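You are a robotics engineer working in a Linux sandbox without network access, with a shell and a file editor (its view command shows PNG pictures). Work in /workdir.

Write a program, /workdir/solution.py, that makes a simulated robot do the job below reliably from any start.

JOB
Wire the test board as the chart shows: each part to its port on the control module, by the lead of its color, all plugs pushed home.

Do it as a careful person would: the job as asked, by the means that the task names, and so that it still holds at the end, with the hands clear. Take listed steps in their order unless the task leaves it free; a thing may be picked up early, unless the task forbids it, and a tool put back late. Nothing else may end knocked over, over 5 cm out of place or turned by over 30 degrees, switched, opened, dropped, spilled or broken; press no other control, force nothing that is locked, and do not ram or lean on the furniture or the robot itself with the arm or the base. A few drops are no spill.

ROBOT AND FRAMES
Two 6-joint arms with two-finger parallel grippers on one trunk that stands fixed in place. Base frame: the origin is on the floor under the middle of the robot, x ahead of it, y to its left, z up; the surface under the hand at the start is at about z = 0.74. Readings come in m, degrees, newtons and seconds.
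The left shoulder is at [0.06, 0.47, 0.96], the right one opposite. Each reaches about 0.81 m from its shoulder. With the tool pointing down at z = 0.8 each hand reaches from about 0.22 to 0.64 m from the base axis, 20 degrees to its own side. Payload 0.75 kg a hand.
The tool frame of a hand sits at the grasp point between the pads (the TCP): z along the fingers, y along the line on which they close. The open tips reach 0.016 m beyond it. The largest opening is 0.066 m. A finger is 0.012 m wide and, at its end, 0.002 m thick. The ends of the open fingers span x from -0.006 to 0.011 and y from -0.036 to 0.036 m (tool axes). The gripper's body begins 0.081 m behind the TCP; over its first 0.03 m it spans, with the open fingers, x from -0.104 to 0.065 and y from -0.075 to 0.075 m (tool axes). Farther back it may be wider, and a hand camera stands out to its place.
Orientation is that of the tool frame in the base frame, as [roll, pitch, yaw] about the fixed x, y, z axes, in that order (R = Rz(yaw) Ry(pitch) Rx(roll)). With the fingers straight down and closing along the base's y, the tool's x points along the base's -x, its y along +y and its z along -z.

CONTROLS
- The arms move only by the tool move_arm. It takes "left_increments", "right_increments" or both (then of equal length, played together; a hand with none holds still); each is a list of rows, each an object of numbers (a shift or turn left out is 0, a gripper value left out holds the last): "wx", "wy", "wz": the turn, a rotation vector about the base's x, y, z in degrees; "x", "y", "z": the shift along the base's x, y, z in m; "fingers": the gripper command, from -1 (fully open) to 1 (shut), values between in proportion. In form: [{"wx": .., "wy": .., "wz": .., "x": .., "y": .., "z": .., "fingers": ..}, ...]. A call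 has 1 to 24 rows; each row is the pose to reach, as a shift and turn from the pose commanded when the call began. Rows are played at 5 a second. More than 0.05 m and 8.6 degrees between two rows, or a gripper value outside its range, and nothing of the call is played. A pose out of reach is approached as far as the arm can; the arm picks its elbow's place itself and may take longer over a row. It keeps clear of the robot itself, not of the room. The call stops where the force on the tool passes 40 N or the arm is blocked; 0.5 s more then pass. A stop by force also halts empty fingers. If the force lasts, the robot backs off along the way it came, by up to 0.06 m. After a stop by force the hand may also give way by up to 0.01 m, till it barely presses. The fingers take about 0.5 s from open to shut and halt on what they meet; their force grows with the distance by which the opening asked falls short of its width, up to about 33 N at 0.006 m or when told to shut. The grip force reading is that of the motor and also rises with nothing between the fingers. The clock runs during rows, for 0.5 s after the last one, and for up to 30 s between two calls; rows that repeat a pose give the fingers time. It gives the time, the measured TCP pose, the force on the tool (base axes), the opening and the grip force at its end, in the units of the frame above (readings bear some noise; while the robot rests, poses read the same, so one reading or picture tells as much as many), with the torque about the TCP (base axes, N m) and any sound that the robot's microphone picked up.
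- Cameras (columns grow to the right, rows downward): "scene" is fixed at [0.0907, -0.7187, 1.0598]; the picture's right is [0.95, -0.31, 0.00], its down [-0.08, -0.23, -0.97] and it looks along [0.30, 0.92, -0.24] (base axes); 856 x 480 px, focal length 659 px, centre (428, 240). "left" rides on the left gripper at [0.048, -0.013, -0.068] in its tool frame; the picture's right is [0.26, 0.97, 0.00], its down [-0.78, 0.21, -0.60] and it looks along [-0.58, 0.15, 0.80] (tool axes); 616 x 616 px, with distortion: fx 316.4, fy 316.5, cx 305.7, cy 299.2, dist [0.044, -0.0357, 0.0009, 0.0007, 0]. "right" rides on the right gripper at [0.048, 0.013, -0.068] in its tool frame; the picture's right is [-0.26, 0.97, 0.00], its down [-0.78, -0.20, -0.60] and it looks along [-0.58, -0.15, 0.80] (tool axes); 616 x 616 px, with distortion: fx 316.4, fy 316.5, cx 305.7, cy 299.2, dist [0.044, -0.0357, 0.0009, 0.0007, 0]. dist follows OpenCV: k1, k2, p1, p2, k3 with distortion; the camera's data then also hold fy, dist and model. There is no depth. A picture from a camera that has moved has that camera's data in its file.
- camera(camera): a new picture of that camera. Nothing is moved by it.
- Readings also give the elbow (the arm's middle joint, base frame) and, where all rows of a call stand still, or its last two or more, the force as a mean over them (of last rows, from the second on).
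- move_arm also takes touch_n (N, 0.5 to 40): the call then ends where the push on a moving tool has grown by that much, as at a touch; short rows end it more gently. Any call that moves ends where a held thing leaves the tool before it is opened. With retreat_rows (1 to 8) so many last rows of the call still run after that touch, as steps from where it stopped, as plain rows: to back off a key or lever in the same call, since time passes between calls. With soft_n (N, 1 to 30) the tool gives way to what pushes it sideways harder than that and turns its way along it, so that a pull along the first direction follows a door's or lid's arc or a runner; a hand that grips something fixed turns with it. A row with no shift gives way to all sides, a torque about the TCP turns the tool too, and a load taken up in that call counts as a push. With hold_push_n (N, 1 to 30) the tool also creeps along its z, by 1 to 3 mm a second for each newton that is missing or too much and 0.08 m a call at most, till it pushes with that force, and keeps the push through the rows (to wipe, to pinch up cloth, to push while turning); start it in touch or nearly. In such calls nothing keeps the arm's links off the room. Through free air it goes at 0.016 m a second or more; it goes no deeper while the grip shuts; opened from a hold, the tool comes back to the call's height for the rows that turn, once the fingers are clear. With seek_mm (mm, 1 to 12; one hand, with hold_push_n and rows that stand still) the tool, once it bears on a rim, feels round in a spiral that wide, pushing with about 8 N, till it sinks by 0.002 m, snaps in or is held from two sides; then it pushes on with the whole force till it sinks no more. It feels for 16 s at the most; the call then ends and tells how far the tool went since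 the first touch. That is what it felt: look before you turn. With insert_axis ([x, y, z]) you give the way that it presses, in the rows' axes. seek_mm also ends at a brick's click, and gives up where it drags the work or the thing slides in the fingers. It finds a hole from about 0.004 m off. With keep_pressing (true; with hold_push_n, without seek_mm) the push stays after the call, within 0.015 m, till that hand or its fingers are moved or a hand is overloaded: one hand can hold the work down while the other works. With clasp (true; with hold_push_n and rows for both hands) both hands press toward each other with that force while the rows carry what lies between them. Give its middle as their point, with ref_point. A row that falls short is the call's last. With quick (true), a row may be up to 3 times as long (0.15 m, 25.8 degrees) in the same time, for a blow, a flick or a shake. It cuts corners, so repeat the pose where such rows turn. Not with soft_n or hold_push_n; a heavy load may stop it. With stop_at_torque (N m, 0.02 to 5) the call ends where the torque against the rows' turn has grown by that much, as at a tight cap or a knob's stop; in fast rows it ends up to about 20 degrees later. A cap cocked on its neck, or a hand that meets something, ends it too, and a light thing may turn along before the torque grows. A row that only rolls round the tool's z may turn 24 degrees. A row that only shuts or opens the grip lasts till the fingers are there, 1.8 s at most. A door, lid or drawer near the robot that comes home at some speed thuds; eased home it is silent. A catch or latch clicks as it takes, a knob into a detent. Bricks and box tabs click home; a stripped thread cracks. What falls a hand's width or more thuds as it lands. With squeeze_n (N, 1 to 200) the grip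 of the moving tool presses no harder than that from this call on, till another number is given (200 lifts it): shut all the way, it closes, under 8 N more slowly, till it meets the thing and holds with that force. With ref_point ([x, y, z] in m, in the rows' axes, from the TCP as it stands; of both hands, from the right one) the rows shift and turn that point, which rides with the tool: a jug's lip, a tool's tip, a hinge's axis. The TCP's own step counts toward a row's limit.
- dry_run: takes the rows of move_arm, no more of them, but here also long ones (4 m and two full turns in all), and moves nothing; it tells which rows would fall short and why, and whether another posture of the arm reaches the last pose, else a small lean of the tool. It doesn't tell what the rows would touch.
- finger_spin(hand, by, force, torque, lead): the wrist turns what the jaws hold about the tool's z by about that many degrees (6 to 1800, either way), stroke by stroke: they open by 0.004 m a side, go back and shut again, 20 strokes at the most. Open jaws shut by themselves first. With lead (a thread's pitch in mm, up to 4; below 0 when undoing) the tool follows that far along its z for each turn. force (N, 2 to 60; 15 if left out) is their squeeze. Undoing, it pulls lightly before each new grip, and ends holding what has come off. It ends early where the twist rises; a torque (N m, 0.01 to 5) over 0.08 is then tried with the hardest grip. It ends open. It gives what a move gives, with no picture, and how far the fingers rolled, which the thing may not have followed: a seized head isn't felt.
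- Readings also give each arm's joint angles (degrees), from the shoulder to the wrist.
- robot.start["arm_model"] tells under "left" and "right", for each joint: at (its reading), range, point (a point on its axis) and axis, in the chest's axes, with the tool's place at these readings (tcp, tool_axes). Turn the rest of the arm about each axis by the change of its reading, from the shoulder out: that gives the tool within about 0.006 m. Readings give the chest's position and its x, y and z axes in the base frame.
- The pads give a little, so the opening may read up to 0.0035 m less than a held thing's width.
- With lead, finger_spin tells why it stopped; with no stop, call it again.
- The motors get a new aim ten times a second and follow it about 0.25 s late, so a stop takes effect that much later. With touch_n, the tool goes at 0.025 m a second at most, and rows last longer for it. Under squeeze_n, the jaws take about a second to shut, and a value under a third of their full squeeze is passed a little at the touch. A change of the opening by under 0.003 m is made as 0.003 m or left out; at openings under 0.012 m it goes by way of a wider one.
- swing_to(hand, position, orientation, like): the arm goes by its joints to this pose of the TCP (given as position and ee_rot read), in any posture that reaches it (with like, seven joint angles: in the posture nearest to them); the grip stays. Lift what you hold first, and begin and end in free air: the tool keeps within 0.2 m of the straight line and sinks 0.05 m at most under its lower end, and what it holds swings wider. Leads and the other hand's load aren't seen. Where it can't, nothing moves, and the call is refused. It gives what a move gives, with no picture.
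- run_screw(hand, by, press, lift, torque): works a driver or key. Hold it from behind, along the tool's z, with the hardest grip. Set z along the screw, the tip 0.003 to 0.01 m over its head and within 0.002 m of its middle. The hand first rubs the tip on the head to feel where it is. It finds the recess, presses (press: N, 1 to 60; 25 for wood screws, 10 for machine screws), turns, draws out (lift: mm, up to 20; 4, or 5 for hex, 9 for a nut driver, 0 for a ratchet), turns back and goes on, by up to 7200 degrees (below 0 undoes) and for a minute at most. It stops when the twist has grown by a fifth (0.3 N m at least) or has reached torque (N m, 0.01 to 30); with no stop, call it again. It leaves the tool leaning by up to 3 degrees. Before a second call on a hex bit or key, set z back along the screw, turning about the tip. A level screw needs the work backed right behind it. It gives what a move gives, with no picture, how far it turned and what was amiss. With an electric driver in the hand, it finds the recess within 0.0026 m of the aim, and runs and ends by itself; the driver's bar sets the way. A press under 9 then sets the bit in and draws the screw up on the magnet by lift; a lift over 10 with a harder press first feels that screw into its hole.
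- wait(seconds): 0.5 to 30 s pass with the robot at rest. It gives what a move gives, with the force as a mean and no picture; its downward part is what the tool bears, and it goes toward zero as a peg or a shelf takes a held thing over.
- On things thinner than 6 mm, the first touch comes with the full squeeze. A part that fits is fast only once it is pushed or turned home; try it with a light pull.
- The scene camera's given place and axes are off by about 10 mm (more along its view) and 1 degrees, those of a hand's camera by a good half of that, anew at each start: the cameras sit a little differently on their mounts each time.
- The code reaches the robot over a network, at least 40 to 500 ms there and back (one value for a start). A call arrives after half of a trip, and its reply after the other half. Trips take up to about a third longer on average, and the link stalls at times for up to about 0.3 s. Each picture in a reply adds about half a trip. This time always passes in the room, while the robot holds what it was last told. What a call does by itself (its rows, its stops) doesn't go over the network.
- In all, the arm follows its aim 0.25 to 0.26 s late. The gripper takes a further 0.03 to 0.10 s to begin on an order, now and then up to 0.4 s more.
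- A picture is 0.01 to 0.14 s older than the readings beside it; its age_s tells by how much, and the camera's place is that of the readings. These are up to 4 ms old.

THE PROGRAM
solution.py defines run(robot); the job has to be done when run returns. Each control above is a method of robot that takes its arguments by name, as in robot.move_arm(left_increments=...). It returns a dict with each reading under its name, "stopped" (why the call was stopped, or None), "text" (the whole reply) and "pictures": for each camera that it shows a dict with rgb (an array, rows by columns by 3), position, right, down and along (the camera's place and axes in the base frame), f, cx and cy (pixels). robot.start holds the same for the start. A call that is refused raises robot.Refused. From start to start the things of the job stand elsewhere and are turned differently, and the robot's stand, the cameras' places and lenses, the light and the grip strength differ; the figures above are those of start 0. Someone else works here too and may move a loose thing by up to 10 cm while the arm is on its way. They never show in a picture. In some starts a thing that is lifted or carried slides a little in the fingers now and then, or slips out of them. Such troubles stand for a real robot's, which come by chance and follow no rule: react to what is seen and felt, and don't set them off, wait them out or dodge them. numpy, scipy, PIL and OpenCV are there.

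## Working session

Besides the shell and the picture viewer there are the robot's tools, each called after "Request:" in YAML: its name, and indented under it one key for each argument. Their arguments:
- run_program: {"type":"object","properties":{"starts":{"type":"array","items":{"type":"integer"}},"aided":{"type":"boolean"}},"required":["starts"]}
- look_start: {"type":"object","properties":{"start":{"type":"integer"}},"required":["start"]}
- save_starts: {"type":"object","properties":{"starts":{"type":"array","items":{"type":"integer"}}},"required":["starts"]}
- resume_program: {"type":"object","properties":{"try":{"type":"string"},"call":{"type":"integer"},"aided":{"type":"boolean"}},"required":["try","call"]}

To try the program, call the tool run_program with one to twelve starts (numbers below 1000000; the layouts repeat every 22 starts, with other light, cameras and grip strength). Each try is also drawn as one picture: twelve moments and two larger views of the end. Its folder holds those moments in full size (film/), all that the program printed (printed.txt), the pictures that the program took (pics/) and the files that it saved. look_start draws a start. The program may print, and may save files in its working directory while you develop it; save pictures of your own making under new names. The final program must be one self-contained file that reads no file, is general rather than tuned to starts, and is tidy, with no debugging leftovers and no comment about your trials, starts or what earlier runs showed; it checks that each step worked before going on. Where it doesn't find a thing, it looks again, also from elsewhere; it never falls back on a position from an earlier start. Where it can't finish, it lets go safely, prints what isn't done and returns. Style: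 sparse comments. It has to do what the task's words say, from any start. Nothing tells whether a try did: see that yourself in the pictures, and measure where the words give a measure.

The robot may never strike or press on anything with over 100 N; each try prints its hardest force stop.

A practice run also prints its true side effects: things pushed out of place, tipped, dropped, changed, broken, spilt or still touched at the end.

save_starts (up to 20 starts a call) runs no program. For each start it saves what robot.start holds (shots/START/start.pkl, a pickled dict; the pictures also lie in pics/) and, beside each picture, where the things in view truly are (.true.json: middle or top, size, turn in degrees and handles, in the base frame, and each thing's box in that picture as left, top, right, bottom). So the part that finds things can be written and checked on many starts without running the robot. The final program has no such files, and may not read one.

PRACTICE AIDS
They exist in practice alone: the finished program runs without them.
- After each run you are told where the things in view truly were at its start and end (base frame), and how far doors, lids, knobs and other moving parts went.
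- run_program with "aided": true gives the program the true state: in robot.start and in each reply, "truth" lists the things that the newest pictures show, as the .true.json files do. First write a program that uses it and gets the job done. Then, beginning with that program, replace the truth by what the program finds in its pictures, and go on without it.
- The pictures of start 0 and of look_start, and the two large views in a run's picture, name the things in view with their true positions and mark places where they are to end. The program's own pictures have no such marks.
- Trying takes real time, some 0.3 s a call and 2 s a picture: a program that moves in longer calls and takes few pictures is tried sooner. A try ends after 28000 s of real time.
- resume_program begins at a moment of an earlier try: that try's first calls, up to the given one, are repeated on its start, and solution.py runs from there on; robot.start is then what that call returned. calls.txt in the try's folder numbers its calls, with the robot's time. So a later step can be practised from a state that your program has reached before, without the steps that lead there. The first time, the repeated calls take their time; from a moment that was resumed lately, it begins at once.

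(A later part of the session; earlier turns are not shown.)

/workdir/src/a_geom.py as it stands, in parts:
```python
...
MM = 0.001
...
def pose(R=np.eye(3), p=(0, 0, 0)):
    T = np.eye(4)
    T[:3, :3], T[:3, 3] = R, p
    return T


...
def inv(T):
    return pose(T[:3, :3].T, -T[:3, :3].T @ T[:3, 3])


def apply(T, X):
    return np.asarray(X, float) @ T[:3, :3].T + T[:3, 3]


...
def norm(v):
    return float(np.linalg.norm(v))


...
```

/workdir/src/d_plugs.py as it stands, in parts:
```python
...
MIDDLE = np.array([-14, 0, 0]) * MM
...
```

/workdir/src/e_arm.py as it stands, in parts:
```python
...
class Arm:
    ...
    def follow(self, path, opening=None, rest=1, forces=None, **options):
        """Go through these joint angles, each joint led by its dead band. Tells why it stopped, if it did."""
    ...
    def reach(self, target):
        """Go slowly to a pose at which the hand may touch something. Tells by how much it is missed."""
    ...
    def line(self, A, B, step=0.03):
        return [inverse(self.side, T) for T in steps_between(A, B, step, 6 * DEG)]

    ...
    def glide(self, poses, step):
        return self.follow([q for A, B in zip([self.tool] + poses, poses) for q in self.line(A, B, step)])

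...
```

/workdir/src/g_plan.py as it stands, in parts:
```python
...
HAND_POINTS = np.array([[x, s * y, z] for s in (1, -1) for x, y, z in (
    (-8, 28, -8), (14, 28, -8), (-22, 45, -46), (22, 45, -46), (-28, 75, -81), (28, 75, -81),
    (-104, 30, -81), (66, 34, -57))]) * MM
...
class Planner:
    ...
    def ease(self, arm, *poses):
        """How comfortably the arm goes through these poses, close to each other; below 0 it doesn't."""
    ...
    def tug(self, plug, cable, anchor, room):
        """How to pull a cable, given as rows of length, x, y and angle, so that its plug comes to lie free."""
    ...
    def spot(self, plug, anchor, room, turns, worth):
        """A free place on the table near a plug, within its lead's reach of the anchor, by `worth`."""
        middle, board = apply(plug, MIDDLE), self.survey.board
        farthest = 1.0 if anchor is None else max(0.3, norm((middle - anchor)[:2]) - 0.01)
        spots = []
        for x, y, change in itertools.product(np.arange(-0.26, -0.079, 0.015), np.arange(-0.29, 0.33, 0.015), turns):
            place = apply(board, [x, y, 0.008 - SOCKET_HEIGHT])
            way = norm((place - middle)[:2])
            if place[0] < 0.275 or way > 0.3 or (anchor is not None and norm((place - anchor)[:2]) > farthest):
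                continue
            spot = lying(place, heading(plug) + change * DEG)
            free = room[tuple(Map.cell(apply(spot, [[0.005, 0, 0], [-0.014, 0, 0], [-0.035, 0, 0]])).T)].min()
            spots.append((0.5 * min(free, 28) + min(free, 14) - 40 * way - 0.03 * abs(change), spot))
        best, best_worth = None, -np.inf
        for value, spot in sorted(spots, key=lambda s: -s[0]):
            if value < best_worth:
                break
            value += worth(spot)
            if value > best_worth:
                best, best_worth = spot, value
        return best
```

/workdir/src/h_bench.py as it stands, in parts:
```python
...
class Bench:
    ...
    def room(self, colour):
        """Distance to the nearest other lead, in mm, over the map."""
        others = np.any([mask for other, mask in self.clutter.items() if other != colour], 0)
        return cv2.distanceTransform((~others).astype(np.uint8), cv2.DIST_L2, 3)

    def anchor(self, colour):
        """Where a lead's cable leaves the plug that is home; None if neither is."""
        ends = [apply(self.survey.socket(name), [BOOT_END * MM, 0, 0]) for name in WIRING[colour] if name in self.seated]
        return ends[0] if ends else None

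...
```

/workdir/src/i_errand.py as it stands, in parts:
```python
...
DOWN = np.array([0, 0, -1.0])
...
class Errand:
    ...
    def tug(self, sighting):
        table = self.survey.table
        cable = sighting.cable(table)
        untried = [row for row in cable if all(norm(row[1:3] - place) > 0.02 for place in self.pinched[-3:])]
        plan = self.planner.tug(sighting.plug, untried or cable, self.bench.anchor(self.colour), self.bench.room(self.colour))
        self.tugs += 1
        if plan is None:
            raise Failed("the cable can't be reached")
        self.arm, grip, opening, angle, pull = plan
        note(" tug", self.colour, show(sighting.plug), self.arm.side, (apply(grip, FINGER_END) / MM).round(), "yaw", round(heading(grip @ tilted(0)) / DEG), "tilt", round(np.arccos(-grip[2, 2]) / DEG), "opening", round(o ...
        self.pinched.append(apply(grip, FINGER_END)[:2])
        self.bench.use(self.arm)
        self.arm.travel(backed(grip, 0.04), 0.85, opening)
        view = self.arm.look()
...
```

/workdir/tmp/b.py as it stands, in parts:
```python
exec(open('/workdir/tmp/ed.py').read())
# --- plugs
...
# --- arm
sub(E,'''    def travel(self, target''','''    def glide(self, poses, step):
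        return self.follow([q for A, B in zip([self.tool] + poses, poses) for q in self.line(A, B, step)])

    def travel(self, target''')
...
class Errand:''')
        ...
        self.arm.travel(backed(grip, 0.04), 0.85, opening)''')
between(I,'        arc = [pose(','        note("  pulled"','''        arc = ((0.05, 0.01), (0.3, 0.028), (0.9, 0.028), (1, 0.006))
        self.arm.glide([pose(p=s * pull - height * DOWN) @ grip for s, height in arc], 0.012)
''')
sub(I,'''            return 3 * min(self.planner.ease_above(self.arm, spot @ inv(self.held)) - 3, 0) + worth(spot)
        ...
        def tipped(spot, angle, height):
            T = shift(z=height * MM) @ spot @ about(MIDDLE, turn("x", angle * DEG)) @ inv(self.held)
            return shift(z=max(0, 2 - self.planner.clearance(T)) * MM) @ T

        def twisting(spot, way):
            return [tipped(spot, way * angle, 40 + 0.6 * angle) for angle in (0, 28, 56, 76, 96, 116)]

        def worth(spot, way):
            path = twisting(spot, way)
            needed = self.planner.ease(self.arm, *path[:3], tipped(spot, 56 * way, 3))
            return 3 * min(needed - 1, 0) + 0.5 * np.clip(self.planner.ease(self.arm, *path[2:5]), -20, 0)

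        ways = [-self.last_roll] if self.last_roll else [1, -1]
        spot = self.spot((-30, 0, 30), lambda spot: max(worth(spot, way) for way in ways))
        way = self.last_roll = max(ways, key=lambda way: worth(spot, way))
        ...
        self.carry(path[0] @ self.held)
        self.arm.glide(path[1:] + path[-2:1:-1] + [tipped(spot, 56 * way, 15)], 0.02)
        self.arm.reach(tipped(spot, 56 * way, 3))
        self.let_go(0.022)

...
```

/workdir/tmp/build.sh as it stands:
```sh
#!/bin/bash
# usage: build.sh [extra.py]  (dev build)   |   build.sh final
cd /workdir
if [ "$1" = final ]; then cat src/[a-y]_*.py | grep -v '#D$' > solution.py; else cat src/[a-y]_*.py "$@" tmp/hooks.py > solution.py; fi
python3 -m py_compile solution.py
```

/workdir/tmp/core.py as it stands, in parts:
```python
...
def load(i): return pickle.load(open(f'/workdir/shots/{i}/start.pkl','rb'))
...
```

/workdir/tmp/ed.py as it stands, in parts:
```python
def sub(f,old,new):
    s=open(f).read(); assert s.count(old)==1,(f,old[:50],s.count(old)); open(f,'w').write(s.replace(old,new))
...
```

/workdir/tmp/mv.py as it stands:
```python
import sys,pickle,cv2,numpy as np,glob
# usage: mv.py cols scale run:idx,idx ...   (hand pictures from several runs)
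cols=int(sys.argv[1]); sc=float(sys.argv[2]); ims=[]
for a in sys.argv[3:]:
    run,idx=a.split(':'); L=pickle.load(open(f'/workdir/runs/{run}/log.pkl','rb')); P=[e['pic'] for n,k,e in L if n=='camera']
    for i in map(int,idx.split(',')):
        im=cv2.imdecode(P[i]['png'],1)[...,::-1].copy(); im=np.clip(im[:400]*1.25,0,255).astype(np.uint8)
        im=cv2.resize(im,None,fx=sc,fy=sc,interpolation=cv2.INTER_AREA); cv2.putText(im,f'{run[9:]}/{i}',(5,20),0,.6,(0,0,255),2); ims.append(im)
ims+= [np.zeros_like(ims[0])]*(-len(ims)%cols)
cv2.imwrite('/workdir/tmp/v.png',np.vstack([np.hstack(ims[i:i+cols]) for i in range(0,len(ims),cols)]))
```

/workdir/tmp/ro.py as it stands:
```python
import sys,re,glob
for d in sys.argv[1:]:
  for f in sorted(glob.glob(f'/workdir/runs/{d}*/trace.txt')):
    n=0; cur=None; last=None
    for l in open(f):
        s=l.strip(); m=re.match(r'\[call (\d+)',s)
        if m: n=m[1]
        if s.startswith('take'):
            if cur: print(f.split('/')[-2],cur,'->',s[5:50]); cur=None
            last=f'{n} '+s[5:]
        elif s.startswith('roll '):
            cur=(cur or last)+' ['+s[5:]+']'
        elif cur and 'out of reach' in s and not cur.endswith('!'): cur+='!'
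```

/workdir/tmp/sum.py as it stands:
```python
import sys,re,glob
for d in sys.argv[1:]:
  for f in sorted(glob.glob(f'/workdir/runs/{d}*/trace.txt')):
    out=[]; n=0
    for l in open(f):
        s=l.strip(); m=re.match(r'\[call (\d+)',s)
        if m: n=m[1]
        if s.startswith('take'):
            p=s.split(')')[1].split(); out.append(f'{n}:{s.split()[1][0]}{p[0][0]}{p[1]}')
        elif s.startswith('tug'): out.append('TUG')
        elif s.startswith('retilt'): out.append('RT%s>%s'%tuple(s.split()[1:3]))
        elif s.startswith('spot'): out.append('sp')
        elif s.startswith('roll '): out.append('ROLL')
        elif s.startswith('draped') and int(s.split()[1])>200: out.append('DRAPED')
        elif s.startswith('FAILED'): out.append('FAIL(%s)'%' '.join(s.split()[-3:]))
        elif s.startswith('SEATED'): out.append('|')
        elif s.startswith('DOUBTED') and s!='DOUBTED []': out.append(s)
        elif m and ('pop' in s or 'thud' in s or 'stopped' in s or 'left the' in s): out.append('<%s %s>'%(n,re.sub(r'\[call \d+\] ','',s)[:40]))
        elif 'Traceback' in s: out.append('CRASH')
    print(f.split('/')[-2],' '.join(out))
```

View /workdir/tmp/v.png

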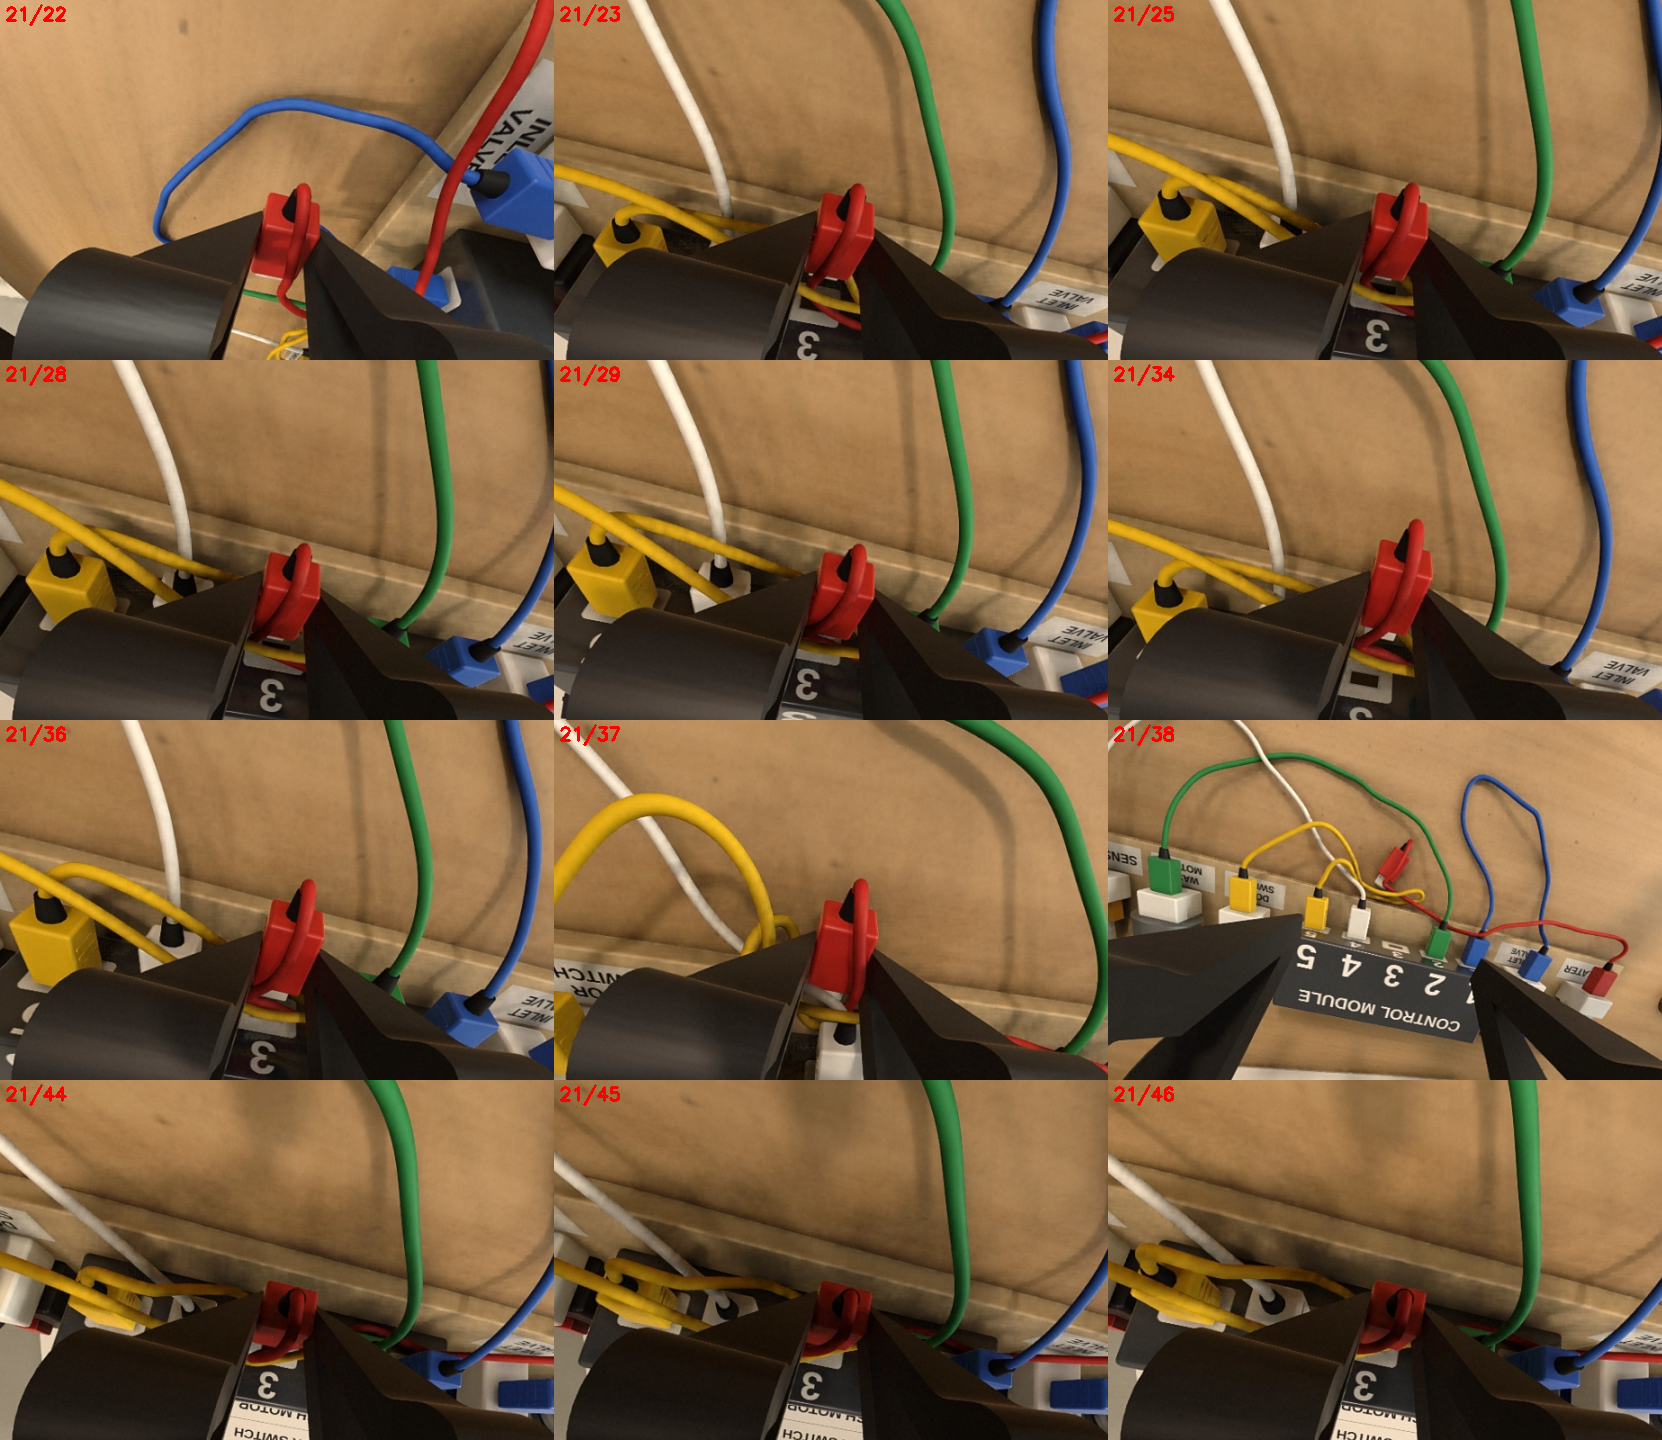

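```bash
cd /workdir
python3 tmp/sum.py 016 017 | cut -c1-220; python3 tmp/ro.py 016 017 | cut -c1-200; grep -v -E 'press|miss|pic|pad|board|in hand|refit|checkpoint|draped' runs/019*/trace.txt | cut -c1-170 | sed -n 1,50p
```

```text
016_start0 46:gr10 <67 stopped in row 10 (right hand): the arm > <68 heard: snap | stopped in row 8 (right ha> | 73:gl20 TUG <80 stopped in row 1 (left hand): the force > 85:gl20 | 111:wr20 | 150:wl20 TUG 161:wl20 | 184:
016_start13 46:gr20 | 72:gl20 | 96:bl20 | 120:br20 sp 134:bl20 | 188:wr20 | 213:wr40 TUG 226:wr40 | 252:yr35 | 278:yr35 | 304:rN{} TUG 314:rN{} TUG 324:rl20 | 350:rl40 <372 heard: snap | stopped in row 8 (left han> | FAI
016_start18 40:gr15 | 65:gl20 | 89:bl20 TUG 100:bl20 | 124:br5 TUG 137:br-10 sp 154:bl20 | 181:yr0 TUG 193:yl20 sp 208:yl20 sp 223:yr-10 sp RT-12>35 sp RT14>35 sp RT15>35 sp 258:yr35 | 284:yl20 FAIL(can't be reached) 290
016_start2 46:gr15 | 71:gl20 | 95:bl20 | 120:bl35 TUG 135:bl20 TUG 147:bl20 TUG FAIL(not get down) 157:bl25 TUG 171:bl20 | 197:wl20 sp 214:wl20 sp 230:wr10 | 256:wl30 TUG 270:wl15 sp RT-20>40 | 301:rl20 | 325:rl20 | 350:
016_start5 45:bl20 | 69:bl20 | 95:gr20 | 121:gl20 | 147:rl20 | 172:rl20 | 199:wr20 | 225:wl20 | 251:yN{} TUG FAIL(not get down) 258:yN{} TUG FAIL(not get down) 265:yN{} TUG <271 stopped in row 7 (right hand): the force> 
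016_start8 45:bl20 | 71:br-10 sp 85:bl20 | 112:gr20 | 137:gl25 | 164:rl20 | 188:rl40 | 213:wr20 | 252:wl20 sp RT18>40 sp RT28>40 sp RT28>40 sp 287:wl40 | 312:yr30 | 337:yl20 sp 351:yr20 sp RT20>40 sp RT35>40 sp RT35>40 s
017_start1 42:wr-20 sp RT-20>20 | 76:wl30 | 105:gr0 sp RT-4>25 | 139:gl20 | 164:bl20 | 191:bl20 | 217:yr-5 sp RT-6>40 | 254:yl40 FAIL(not get down) 264:yl40 FAIL(not get down) 274:yl0 TUG 284:yl0 sp RT-19>40 sp RT55>40 F
017_start10 46:gr20 | 72:gl20 | 97:bl20 | 123:br20 FAIL(the right thing) 134:br-10 TUG 148:bl35 FAIL(the right thing) 161:br-10 sp 176:bl40 sp RT40>20 FAIL(the right thing) 200:bl30 FAIL(can't be reached) 204:bl10 FAIL(h
017_start11 40:gr-15 sp RT-18>20 | 74:gl20 | 99:bl20 | 128:bl20 TUG 141:bl20 | 167:wr20 | 193:wl20 | 220:rl20 | 246:rl20 | 272:yN{} TUG 283:yN{} TUG 294:yr35 | 320:yN{} TUG 330:yl25 |
017_start19 46:gr15 | 71:gl25 | 96:bl20 | 122:br5 sp 137:br-15 sp 155:bl20 FAIL(not get down) 166:bl40 | 192:wr20 | 218:wl20 sp RT18>40 <248 stopped in row 9 (left hand): the arm wa> <249 heard: snap | stopped in row 8 (
017_start21 41:bl20 | 66:bl20 | 93:gr0 sp RT0>35 | 127:gl20 DRAPED <153 stopped in row 9 (left hand): the force > sp RT22>20 | 181:wr10 | 208:wN{} TUG 218:wl20 | 246:yN{} TUG 256:yl40 DRAPED DRAPED DRAPED sp RT35>40 | 30
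017_start3 40:gr20 | 66:gl20 | 91:bl20 sp 148:bl20 | 176:br20 sp 192:bl20 | 219:wr20 | 244:wr40 | 271:rl25 | 297:rl40 | 323:yN{} TUG 333:yr10 | 360:yN{} TUG 370:yl20 sp 385:yr20 |
017_start4 46:gr20 | 72:gl20 | 97:bl20 | 123:bl40 sp RT42>20 | 158:wr20 | 184:wl30 | 223:rl-5 | 248:rl20 | 275:yN{} TUG 287:yl20 sp 304:yr-10 sp RT-12>20 | 340:yl20 sp 355:yr15 sp RT16>40 <384 stopped in row 7 (right han
017_start6 46:gr15 | 73:gl20 | 98:bl20 | 152:br15 sp 167:bl20 | 194:wr20 | 220:wl20 sp RT21>40 sp RT40>40 | 261:rl20 | 287:rl35 | 314:yr35 | 340:yl10 sp 355:yr20 sp RT20>40 <384 stopped in row 9 (right hand): the arm w> 
017_start7 48:gr10 sp RT9>40 sp RT54>40 <86 stopped in row 3 (right hand): the force> FAIL(plug slipped out) 90:gN{} TUG FAIL(the right thing) 102:gN{} TUG FAIL(the right thing) 115:gN{} TUG FAIL(the right thing) 128:gN{
017_start9 42:gr-10 sp RT-10>30 <72 heard: snap | stopped in row 9 (right ha> | 79:gl20 | 104:bl20 | 129:bl20 | 154:wr-5 sp RT-6>20 | 192:wl20 | 217:rl10 | 242:rl20 | 273:yl0 sp ROLL ROLL ROLL ROLL 291:yl30 sp ROLL ROLL 
017_start10 528 blue (437 85 758 | r-20 p20 h3) left 10 for port 1 [-50 8.0] [-100 3.1] [-115 -3.2] [-60 8.0] -> blue (436 119 746 | r-10 p19 h-21) left 10 fo
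017_start21 335 red (269 80 744 | r91 p-2 h-155) left 20 for heater [50 8.0]! [100 2.4]! [115 3.5]! [60 8.0]! -> red (276 84 746 | r92 p-0 h-145) left 20 for 
017_start21 353 red (276 84 746 | r92 p-0 h-145) left 20 for heater [50 8.0]! [100 4.2]! [115 1.8]! [60 8.0]! -> red (291 41 751 | r61 p1 h-116) left 20 for h
017_start21 408 red (347 69 746 | r91 p1 h-112) left 20 for port 3 [-50 8.0] [-100 -1.1] [-115 -7.8] [-60 8.0] -> red (281 110 747 | r91 p-0 h-104) left 20 for
017_start21 422 red (281 110 747 | r91 p-0 h-104) left 20 for port 3 [-50 8.0] [-100 2.4] [-115 -5.1] [-60 8.0] -> red (266 134 747 | r90 p0 h-107) left 20 for 
017_start21 437 red (266 134 747 | r90 p0 h-107) left 20 for port 3 [-50 8.0] [-100 -0.3] [-115 -7.4] [-60 8.0] -> red (275 128 747 | r90 p-0 h-106) left 20 for
017_start21 451 red (275 128 747 | r90 p-0 h-106) left 20 for port 3 [-50 8.0] [-100 0.7] [-115 -6.8] [-60 8.0] -> red (271 132 751 | r-0 p14 h-146) left 20 for
017_start9 273 yellow (443 108 747 | r89 p0 h-126) left 0 for door switch [50 8.0] [100 8.0] [115 2.4] [60 8.0] -> yellow (420 44 748 | r90 p0 h-107) left 30 fo
017_start9 291 yellow (420 44 748 | r90 p0 h-107) left 30 for door switch [50 8.0]! [100 -3.0] [115 -0.2] [60 2.7]! -> yellow (372 168 746 | r-0 p0 h159) left 30 fo
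017_start9 336 yellow (272 295 747 | r90 p1 h129) left 10 for port 5 [50 8.0]! [100 8.0]! [115 1.3]! [60 8.0]! -> yellow (298 230 747 | r90 p1 h-147) left 20 f
017_start9 356 yellow (298 230 747 | r90 p1 h-147) left 20 for port 5 [50 8.0]! [100 8.0]! [115 6.5]! [60 8.0]! -> yellow (274 218 745 | r87 p0 h-129) left 20 f
017_start9 374 yellow (274 218 745 | r87 p0 h-129) left 20 for port 5 [50 8.0]! [100 6.2]! [115 3.8]! [60 8.0]! -> yellow (279 216 746 | r87 p1 h-137) left 20 f
017_start9 392 yellow (279 216 746 | r87 p1 h-137) left 20 for port 5 [50 8.0]! [100 5.0]! [115 5.9]! [60 8.0]! -> yellow (276 213 746 | r87 p0 h-133) left 20 f
017_start9 411 yellow (276 213 746 | r87 p0 h-133) left 20 for port 5 [50 8.0]! [100 -2.2] [115 1.6]! [60 1.2]! -> yellow (275 213 746 | r88 p0 h-132) left 20 f
017_start9 428 yellow (275 213 746 | r88 p0 h-132) left 20 for port 5 [50 8.0]! [100 -3.3] [115 0.1]! [60 1.2]! -> yellow (282 221 745 | r87 p1 h-120) left 20 f
017_start9 446 yellow (282 221 745 | r87 p1 h-120) left 20 for port 5 [50 3.7]! [100 -7.2] [115 -2.5] [60 -3.9]! -> yellow (267 208 746 | r89 p1 h-107) left 20 f
017_start9 461 yellow (267 208 746 | r89 p1 h-107) left 20 for port 5 [50 8.0]! [100 8.0]! [115 8.0]! [60 8.0]! -> yellow (411 269 754 | r76 p5 h174) left 20 fo
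017_start9 732 yellow (411 271 747 | r88 p0 h174) left 15 for port 5 [50 8.0]! [100 8.0]! [115 7.3]! [60 8.0]! -> yellow (327 222 750 | r90 p-0 h179) left 20 f
017_start9 750 yellow (327 222 750 | r90 p-0 h179) left 20 for port 5 [50 8.0]! [100 8.0]! [115 7.8]! [60 8.0]! -> yellow (330 222 745 | r87 p1 h-167) left 20 f
017_start9 769 yellow (330 222 745 | r87 p1 h-167) left 20 for port 5 [50 8.0]! [100 8.0]! [115 8.0]! [60 8.0]! -> yellow (325 211 747 | r86 p-1 h-175) left 20 
017_start9 787 yellow (325 211 747 | r86 p-1 h-175) left 20 for port 5 [50 8.0]! [100 8.0]! [115 7.0]! [60 8.0]! -> yellow (324 221 746 | r87 p0 h-161) left 20 f
017_start9 805 yellow (324 221 746 | r87 p0 h-161) left 20 for port 5 [50 8.0]! [100 8.0]! [115 8.0]! [60 8.0]! -> yellow (320 212 747 | r86 p-1 h-171) left 20 
017_start9 823 yellow (320 212 747 | r86 p-1 h-171) left 20 for port 5 [50 8.0]! [100 8.0]! [115 8.0]! [60 8.0]! -> yellow (317 219 746 | r86 p0 h-157) left 20 f
017_start9 841 yellow (317 219 746 | r86 p0 h-157) left 20 for port 5 [50 8.0]! [100 8.0]! [115 8.0]! [60 8.0]! -> yellow (309 216 747 | r87 p0 h-153) left 20 f
017_start9 859 yellow (309 216 747 | r87 p0 h-153) left 20 for port 5 [50 8.0]! [100 8.0]! [115 8.0]! [60 8.0]! -> yellow (306 222 746 | r87 p1 h-149) left 20 f
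 look left [275. 315.] -10 {'yellow': ['(298 228 748 | r90 p-1 h-147)']}
 take yellow (298 228 748 | r90 p-1 h-147) left 0 for port 5
  place (0.25, 0, (None, 0.0245, 0)) (24.5, 0)
  grip 0.0148
  spot (401 284 746 | r0 p0 h-176) -5.2
  roll -1 3 -5.2
 look left [400. 285.] -10 {'yellow': ['(395 273 747 | r90 p-0 h176)']}
 take yellow (395 273 747 | r90 p-0 h176) left 0 for port 5
  place (50.5, 0, (None, 0.03, 4)) (82.0, 0)
  grip 0.0148
  spot (416 299 746 | r0 p0 h147) -66.3
  roll 1 4 -0.5
      [call 31] stopped in row 22 (left hand): the force on the tool passed its limit at 52 N (the readings are from after the stop); the commanded pose is now the me
      [call 32] stopped in row 5 (left hand): the force on the tool passed its limit at 53 N (the readings are from after the stop); the commanded pose is now the mea
 look left [413. 303.] -10 {'yellow': ['(387 331 746 | r1 p0 h38)']}
 take yellow (387 331 746 | r1 p0 h38) left 20 for port 5
  place (9.0, 10, (11.5, 0.0245, 4)) (65.5, 20)
  grip 0.0168
      [call 56] heard: snap
SEATED yellow port 5 753
  check heater (0.99, 101, array([ 0.3, -1.3,  1.4,  0. , -0.2, -0.3]))
  check inlet valve (0.73, 74, array([ 0.2,  0.7, -0.4, -0.8, -0.4, -0.2]))
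  check port 1 (0.79, 81, array([-0.1,  0.5,  0.3, -0.3,  0.3, -0.1]))
  check port 2 (0.85, 87, array([-0. ,  0.1, -0. ,  0.2,  0.1, -0.2]))
  check port 3 (0.91, 93, array([-0.2, -0.1, -0.2,  0.1,  0.2, -0.1]))
  check port 4 (0.96, 98, array([-0.5, -0.1,  1. , -0.3, -0.1, -0.1]))
  check port 5 (0.83, 85, array([ 0.3,  0.6,  0. ,  0.7,  0.3, -0.2]))
  check door switch (0.94, 95, array([-0.2, -0.3, -0.2,  0.6,  0. , -0.1]))
  check wash motor (1.0, 102, array([-0.2, -0.2, -2.5,  0.8,  0.3, -0.4]))
  check sensor (0.84, 86, array([ 0.4,  0.5,  0.4,  0.5,  0.2, -0.2]))
DOUBTED []
```

```bash
cd /workdir; python3 - <<'E'
import pickle,numpy as np
L=pickle.load(open('runs/018_start21/log.pkl','rb'))
for i in (51,52,53,54,77,78,79,80,127,163):
    n,k,e=L[i-1]
    rows=k.get('left_increments')
    print(i,n,len(rows or []),np.round(e.get('left_position'),3),np.round(e.get('left_ee_rot')),e.get('left_ft_force'),e.get('left_opening'),e.get('left_finger_force'),(e.get('stopped') or '')[:90])
L=pickle.load(open('runs/019_start9/log.pkl','rb'))
for i in (29,30,31,32,33):
    n,k,e=L[i-1]
    rows=k.get('left_increments')
    print(i,n,len(rows or []),np.round(e.get('left_position'),3),np.round(e.get('left_ee_rot')),e.get('left_ft_force'),e.get('left_opening'),np.round(e['left_joint angles']),(e.get('stopped') or '')[:90])
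E
python3 tmp/mv.py 3 0.9 018_start21:3,6,9,11,12,14,16,18,19
```

```text
51 move_arm 2 [0.441 0.383 0.756] [-180.    1. -125.] [-8.7, -2.6, 10.0] 0.0151 0.1 
52 move_arm 4 [0.445 0.382 0.756] [-179.    2. -125.] [-4.3, -3.4, 4.7] 0.0 28.7 
53 move_arm 9 [0.442 0.387 0.773] [-178.    2. -127.] [4.0, -1.6, -9.3] 0.0 29.3 stopped in row 6 (left hand): the force on the tool passed its limit at 40 N (the readings
54 move_arm 4 [0.443 0.386 0.772] [-178.    2. -127.] [0.7, -0.8, -0.2] 0.027 0.1 
77 move_arm 4 [0.396 0.234 0.755] [179.   0. 140.] [-3.7, 2.4, 4.2] 0.0158 0.0 
78 move_arm 4 [0.396 0.234 0.755] [179.   0. 140.] [-3.8, 2.5, 6.4] 0.0004 32.8 
79 move_arm 12 [0.45  0.247 0.772] [180.  -2. 139.] [-3.6, 1.4, 8.0] 0.0004 33.0 stopped in row 12 (left hand): the force on the tool passed its limit at 51 N (the reading
80 move_arm 4 [0.442 0.24  0.772] [180.  -2. 138.] [-3.5, -3.0, 6.7] 0.0263 0.1 
127 move_arm 10 [0.48  0.167 0.791] [179.  22. 180.] [-3.9, 2.8, 4.4] 0.0169 33.4 stopped in row 10 (left hand): the force on the tool passed its limit at 40 N (the reading
163 move_arm 14 [0.434 0.134 0.774] [175.   2. 176.] [-4.6, 5.4, 1.6] 0.0169 32.2 stopped in row 6 (left hand): the force on the tool passed its limit at 40 N (the readings
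29 move_arm 24 [0.42  0.3   0.835] [-179.   -2.  -36.] [2.1, -1.1, 0.4] 0.015 [ 26.  20.   0. 109.  -2.  49. 171.] 
30 move_arm 3 [0.415 0.304 0.804] [-179.   -0.  -36.] [1.7, -0.6, 1.8] 0.015 [ 26.  23.   0. 111.  -2.  45. 171.] 
31 move_arm 22 [0.425 0.31  0.806] [124.   1. -33.] [-1.0, 0.6, 5.0] 0.015 [  3.  44.   0.  93.  45.  83. 128.] stopped in row 22 (left hand): the force on the tool passed its limit at 52 N (the reading
32 move_arm 8 [0.425 0.31  0.806] [125.   1. -34.] [-1.8, 1.3, 2.7] 0.015 [  3.  44.   0.  93.  45.  83. 128.] stopped in row 5 (left hand): the force on the tool passed its limit at 53 N (the readings
33 move_arm 4 [0.425 0.31  0.806] [125.   1. -34.] [0.4, 0.8, 1.8] 0.022 [  3.  44.   0.  93.  45.  83. 128.] 
```

View /workdir/tmp/v.png

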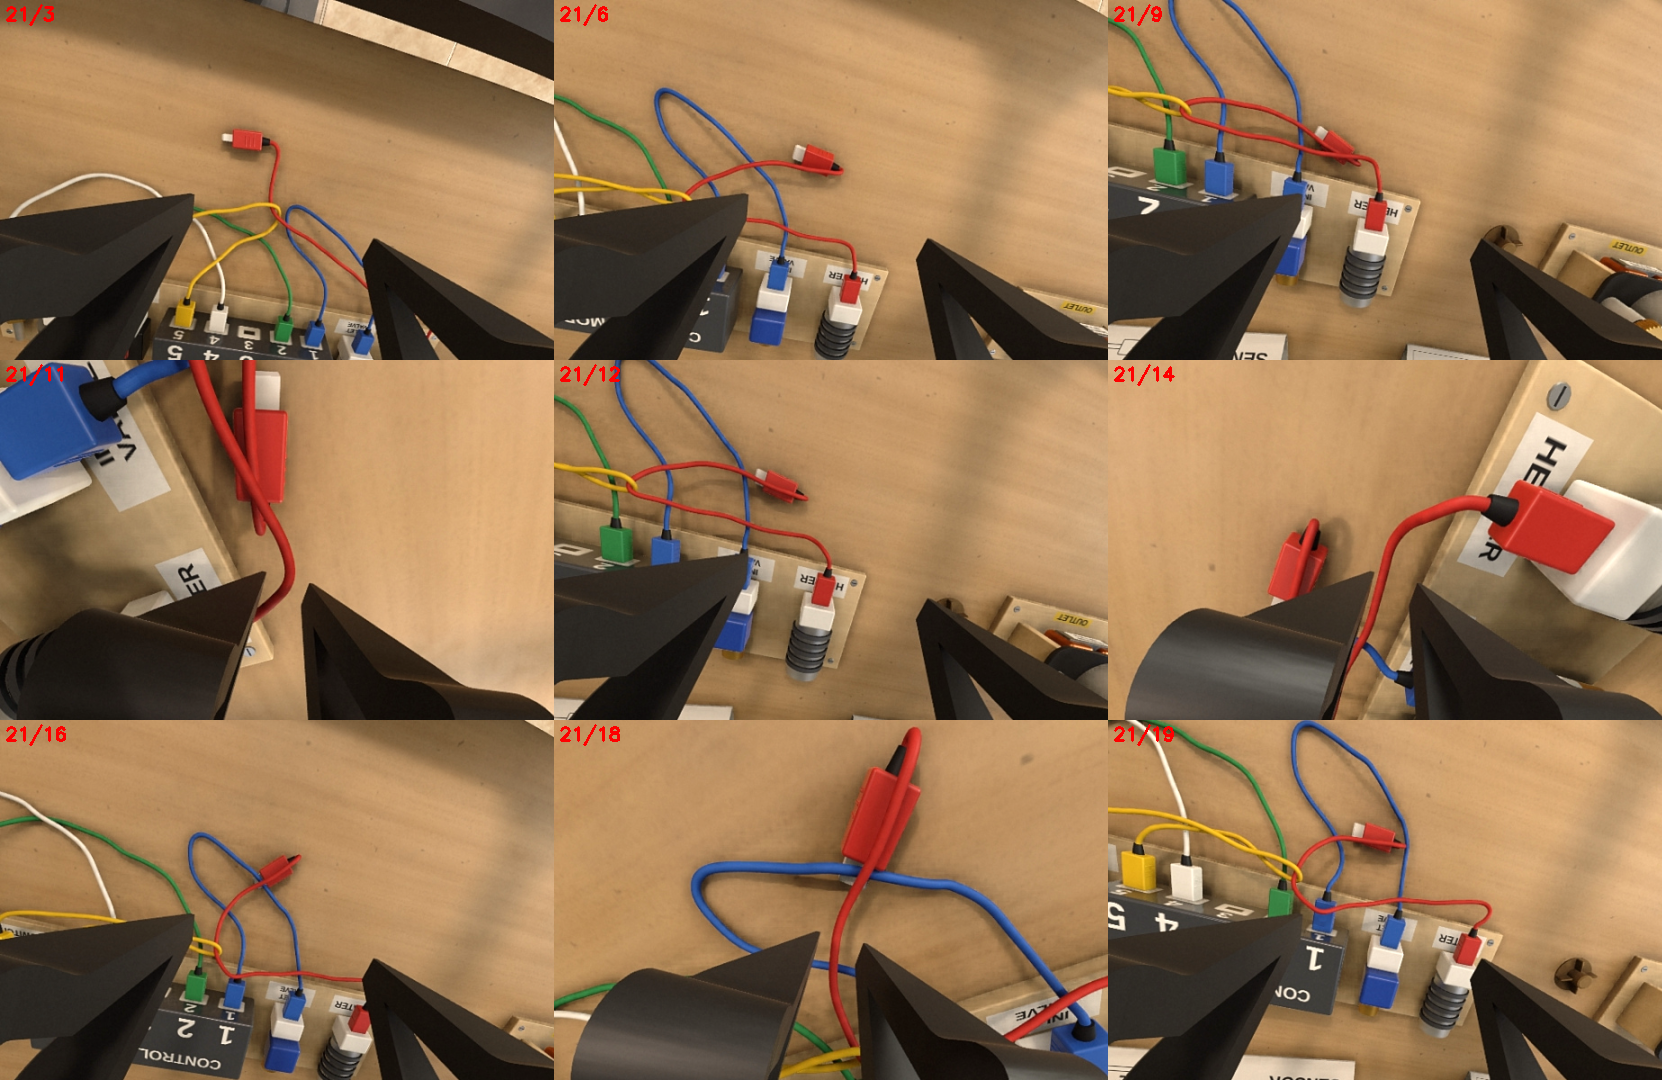

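```bash
cd /workdir; cp -r src old/src_019; cat > tmp/e1.py <<'E'
exec(open('/workdir/tmp/ed.py').read())
sub(G,'''        middle, board = apply(plug, MIDDLE), self.survey.board
''','''        middle, board, trail = apply(plug, MIDDLE), self.survey.board, apply(plug, [-0.14, 0, 0])
''')
sub(G,'''            spots.append((0.5 * min(free, 28) + min(free, 14) - 40 * way - 0.03 * abs(change), spot))
''','''            x, y, _ = apply(inv(spot), trail)
            kink = 2 * np.arctan2(abs(y), -x) + 100 * max(0, 0.11 - np.hypot(x, y))
            spots.append((0.5 * min(free, 28) + min(free, 14) - 40 * way - kink, spot))
''')
sub(E,'''    def glide(self, poses, step):
        return self.follow([q for A, B in zip([self.tool] + poses, poses) for q in self.line(A, B, step)])
''','''    def glide(self, poses, step, **options):
        return self.follow([q for A, B in zip([self.tool] + poses, poses) for q in self.line(A, B, step)], **options)
''')
sub(I,'''        table = self.survey.table
        cable = sighting.cable(table)
        untried = [row for row in cable if all(norm(row[1:3] - place) > 0.02 for place in self.pinched[-3:])]
        plan = self.planner.tug(sighting.plug, untried or cable, self.bench.anchor(self.colour), self.bench.room(self.colour))
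''','''        table, anchor = self.survey.table, self.bench.anchor(self.colour)
        cable = [row for row in sighting.cable(table) if anchor is None or norm(row[1:3] - anchor[:2]) > 0.07]
        untried = [row for row in cable if all(norm(row[1:3] - place) > 0.02 for place in self.pinched[-3:])]
        plan = self.planner.tug(sighting.plug, untried or cable, anchor, self.bench.room(self.colour))
''')
sub(I,'''        arc = ((0.05, 0.01), (0.3, 0.028), (0.9, 0.028), (1, 0.006))
        self.arm.glide([pose(p=s * pull - height * DOWN) @ grip for s, height in arc], 0.012)
''','''        arc = ((0.05, 0.01), (0.3, 0.028), (0.9, 0.028), (1, 0.006))
        self.arm.glide([pose(p=s * pull - height * DOWN) @ grip for s, height in arc], 0.012, touch_n=25)
''')
sub(I,'''            path = twisting(spot, way)
            needed = self.planner.ease(self.arm, *path[:3], tipped(spot, 56 * way, 3))
''','''            path, last = twisting(spot, way), tipped(spot, 56 * way, 3)
            from_sockets = -apply(inv(self.survey.board) @ last, HAND_POINTS)[:, 0].max() / MM - 40
            needed = min(self.planner.ease(self.arm, *path[:3], last), from_sockets / 3)
''')
sub(I,"spot = self.spot((-30, 0, 30), lambda","spot = self.spot(range(-70, 71, 35), lambda")
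sub(I,'''        self.arm.glide(path[1:] + path[-2:1:-1] + [tipped(spot, 56 * way, 15)], 0.02)
        self.arm.reach(tipped(spot, 56 * way, 3))
''','''        if not self.arm.glide(path[1:] + path[-2:1:-1] + [tipped(spot, 56 * way, 15)], 0.02):
            self.arm.reach(tipped(spot, 56 * way, 3))
''')
E
python3 tmp/e1.py; tmp/build.sh; cat tmp/ed.py; cat tmp/sum.py
```

```text
def sub(f,old,new):
    s=open(f).read(); assert s.count(old)==1,(f,old[:50],s.count(old)); open(f,'w').write(s.replace(old,new))
def between(f,a,b,new):
    s=open(f).read(); i=s.index(a); j=s.index(b,i) if b else len(s); open(f,'w').write(s[:i]+new+s[j:])
A,B,C,D,E,F,G,H,I,J=['/workdir/src/'+n+'.py' for n in 'a_geom b_edges c_models d_plugs e_arm f_room g_plan h_bench i_errand j_job'.split()]
import sys,re,glob
for d in sys.argv[1:]:
  for f in sorted(glob.glob(f'/workdir/runs/{d}*/trace.txt')):
    out=[]; n=0
    for l in open(f):
        s=l.strip(); m=re.match(r'\[call (\d+)',s)
        if m: n=m[1]
        if s.startswith('take'):
            p=s.split(')')[1].split(); out.append(f'{n}:{s.split()[1][0]}{p[0][0]}{p[1]}')
        elif s.startswith('tug'): out.append('TUG')
        elif s.startswith('retilt'): out.append('RT%s>%s'%tuple(s.split()[1:3]))
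        elif s.startswith('spot'): out.append('sp')
        elif s.startswith('roll '): out.append('ROLL')
        elif s.startswith('draped') and int(s.split()[1])>200: out.append('DRAPED')
        elif s.startswith('FAILED'): out.append('FAIL(%s)'%' '.join(s.split()[-3:]))
        elif s.startswith('SEATED'): out.append('|')
        elif s.startswith('DOUBTED') and s!='DOUBTED []': out.append(s)
        elif m and ('pop' in s or 'thud' in s or 'stopped' in s or 'left the' in s): out.append('<%s %s>'%(n,re.sub(r'\[call \d+\] ','',s)[:40]))
        elif 'Traceback' in s: out.append('CRASH')
    print(f.split('/')[-2],' '.join(out))
```

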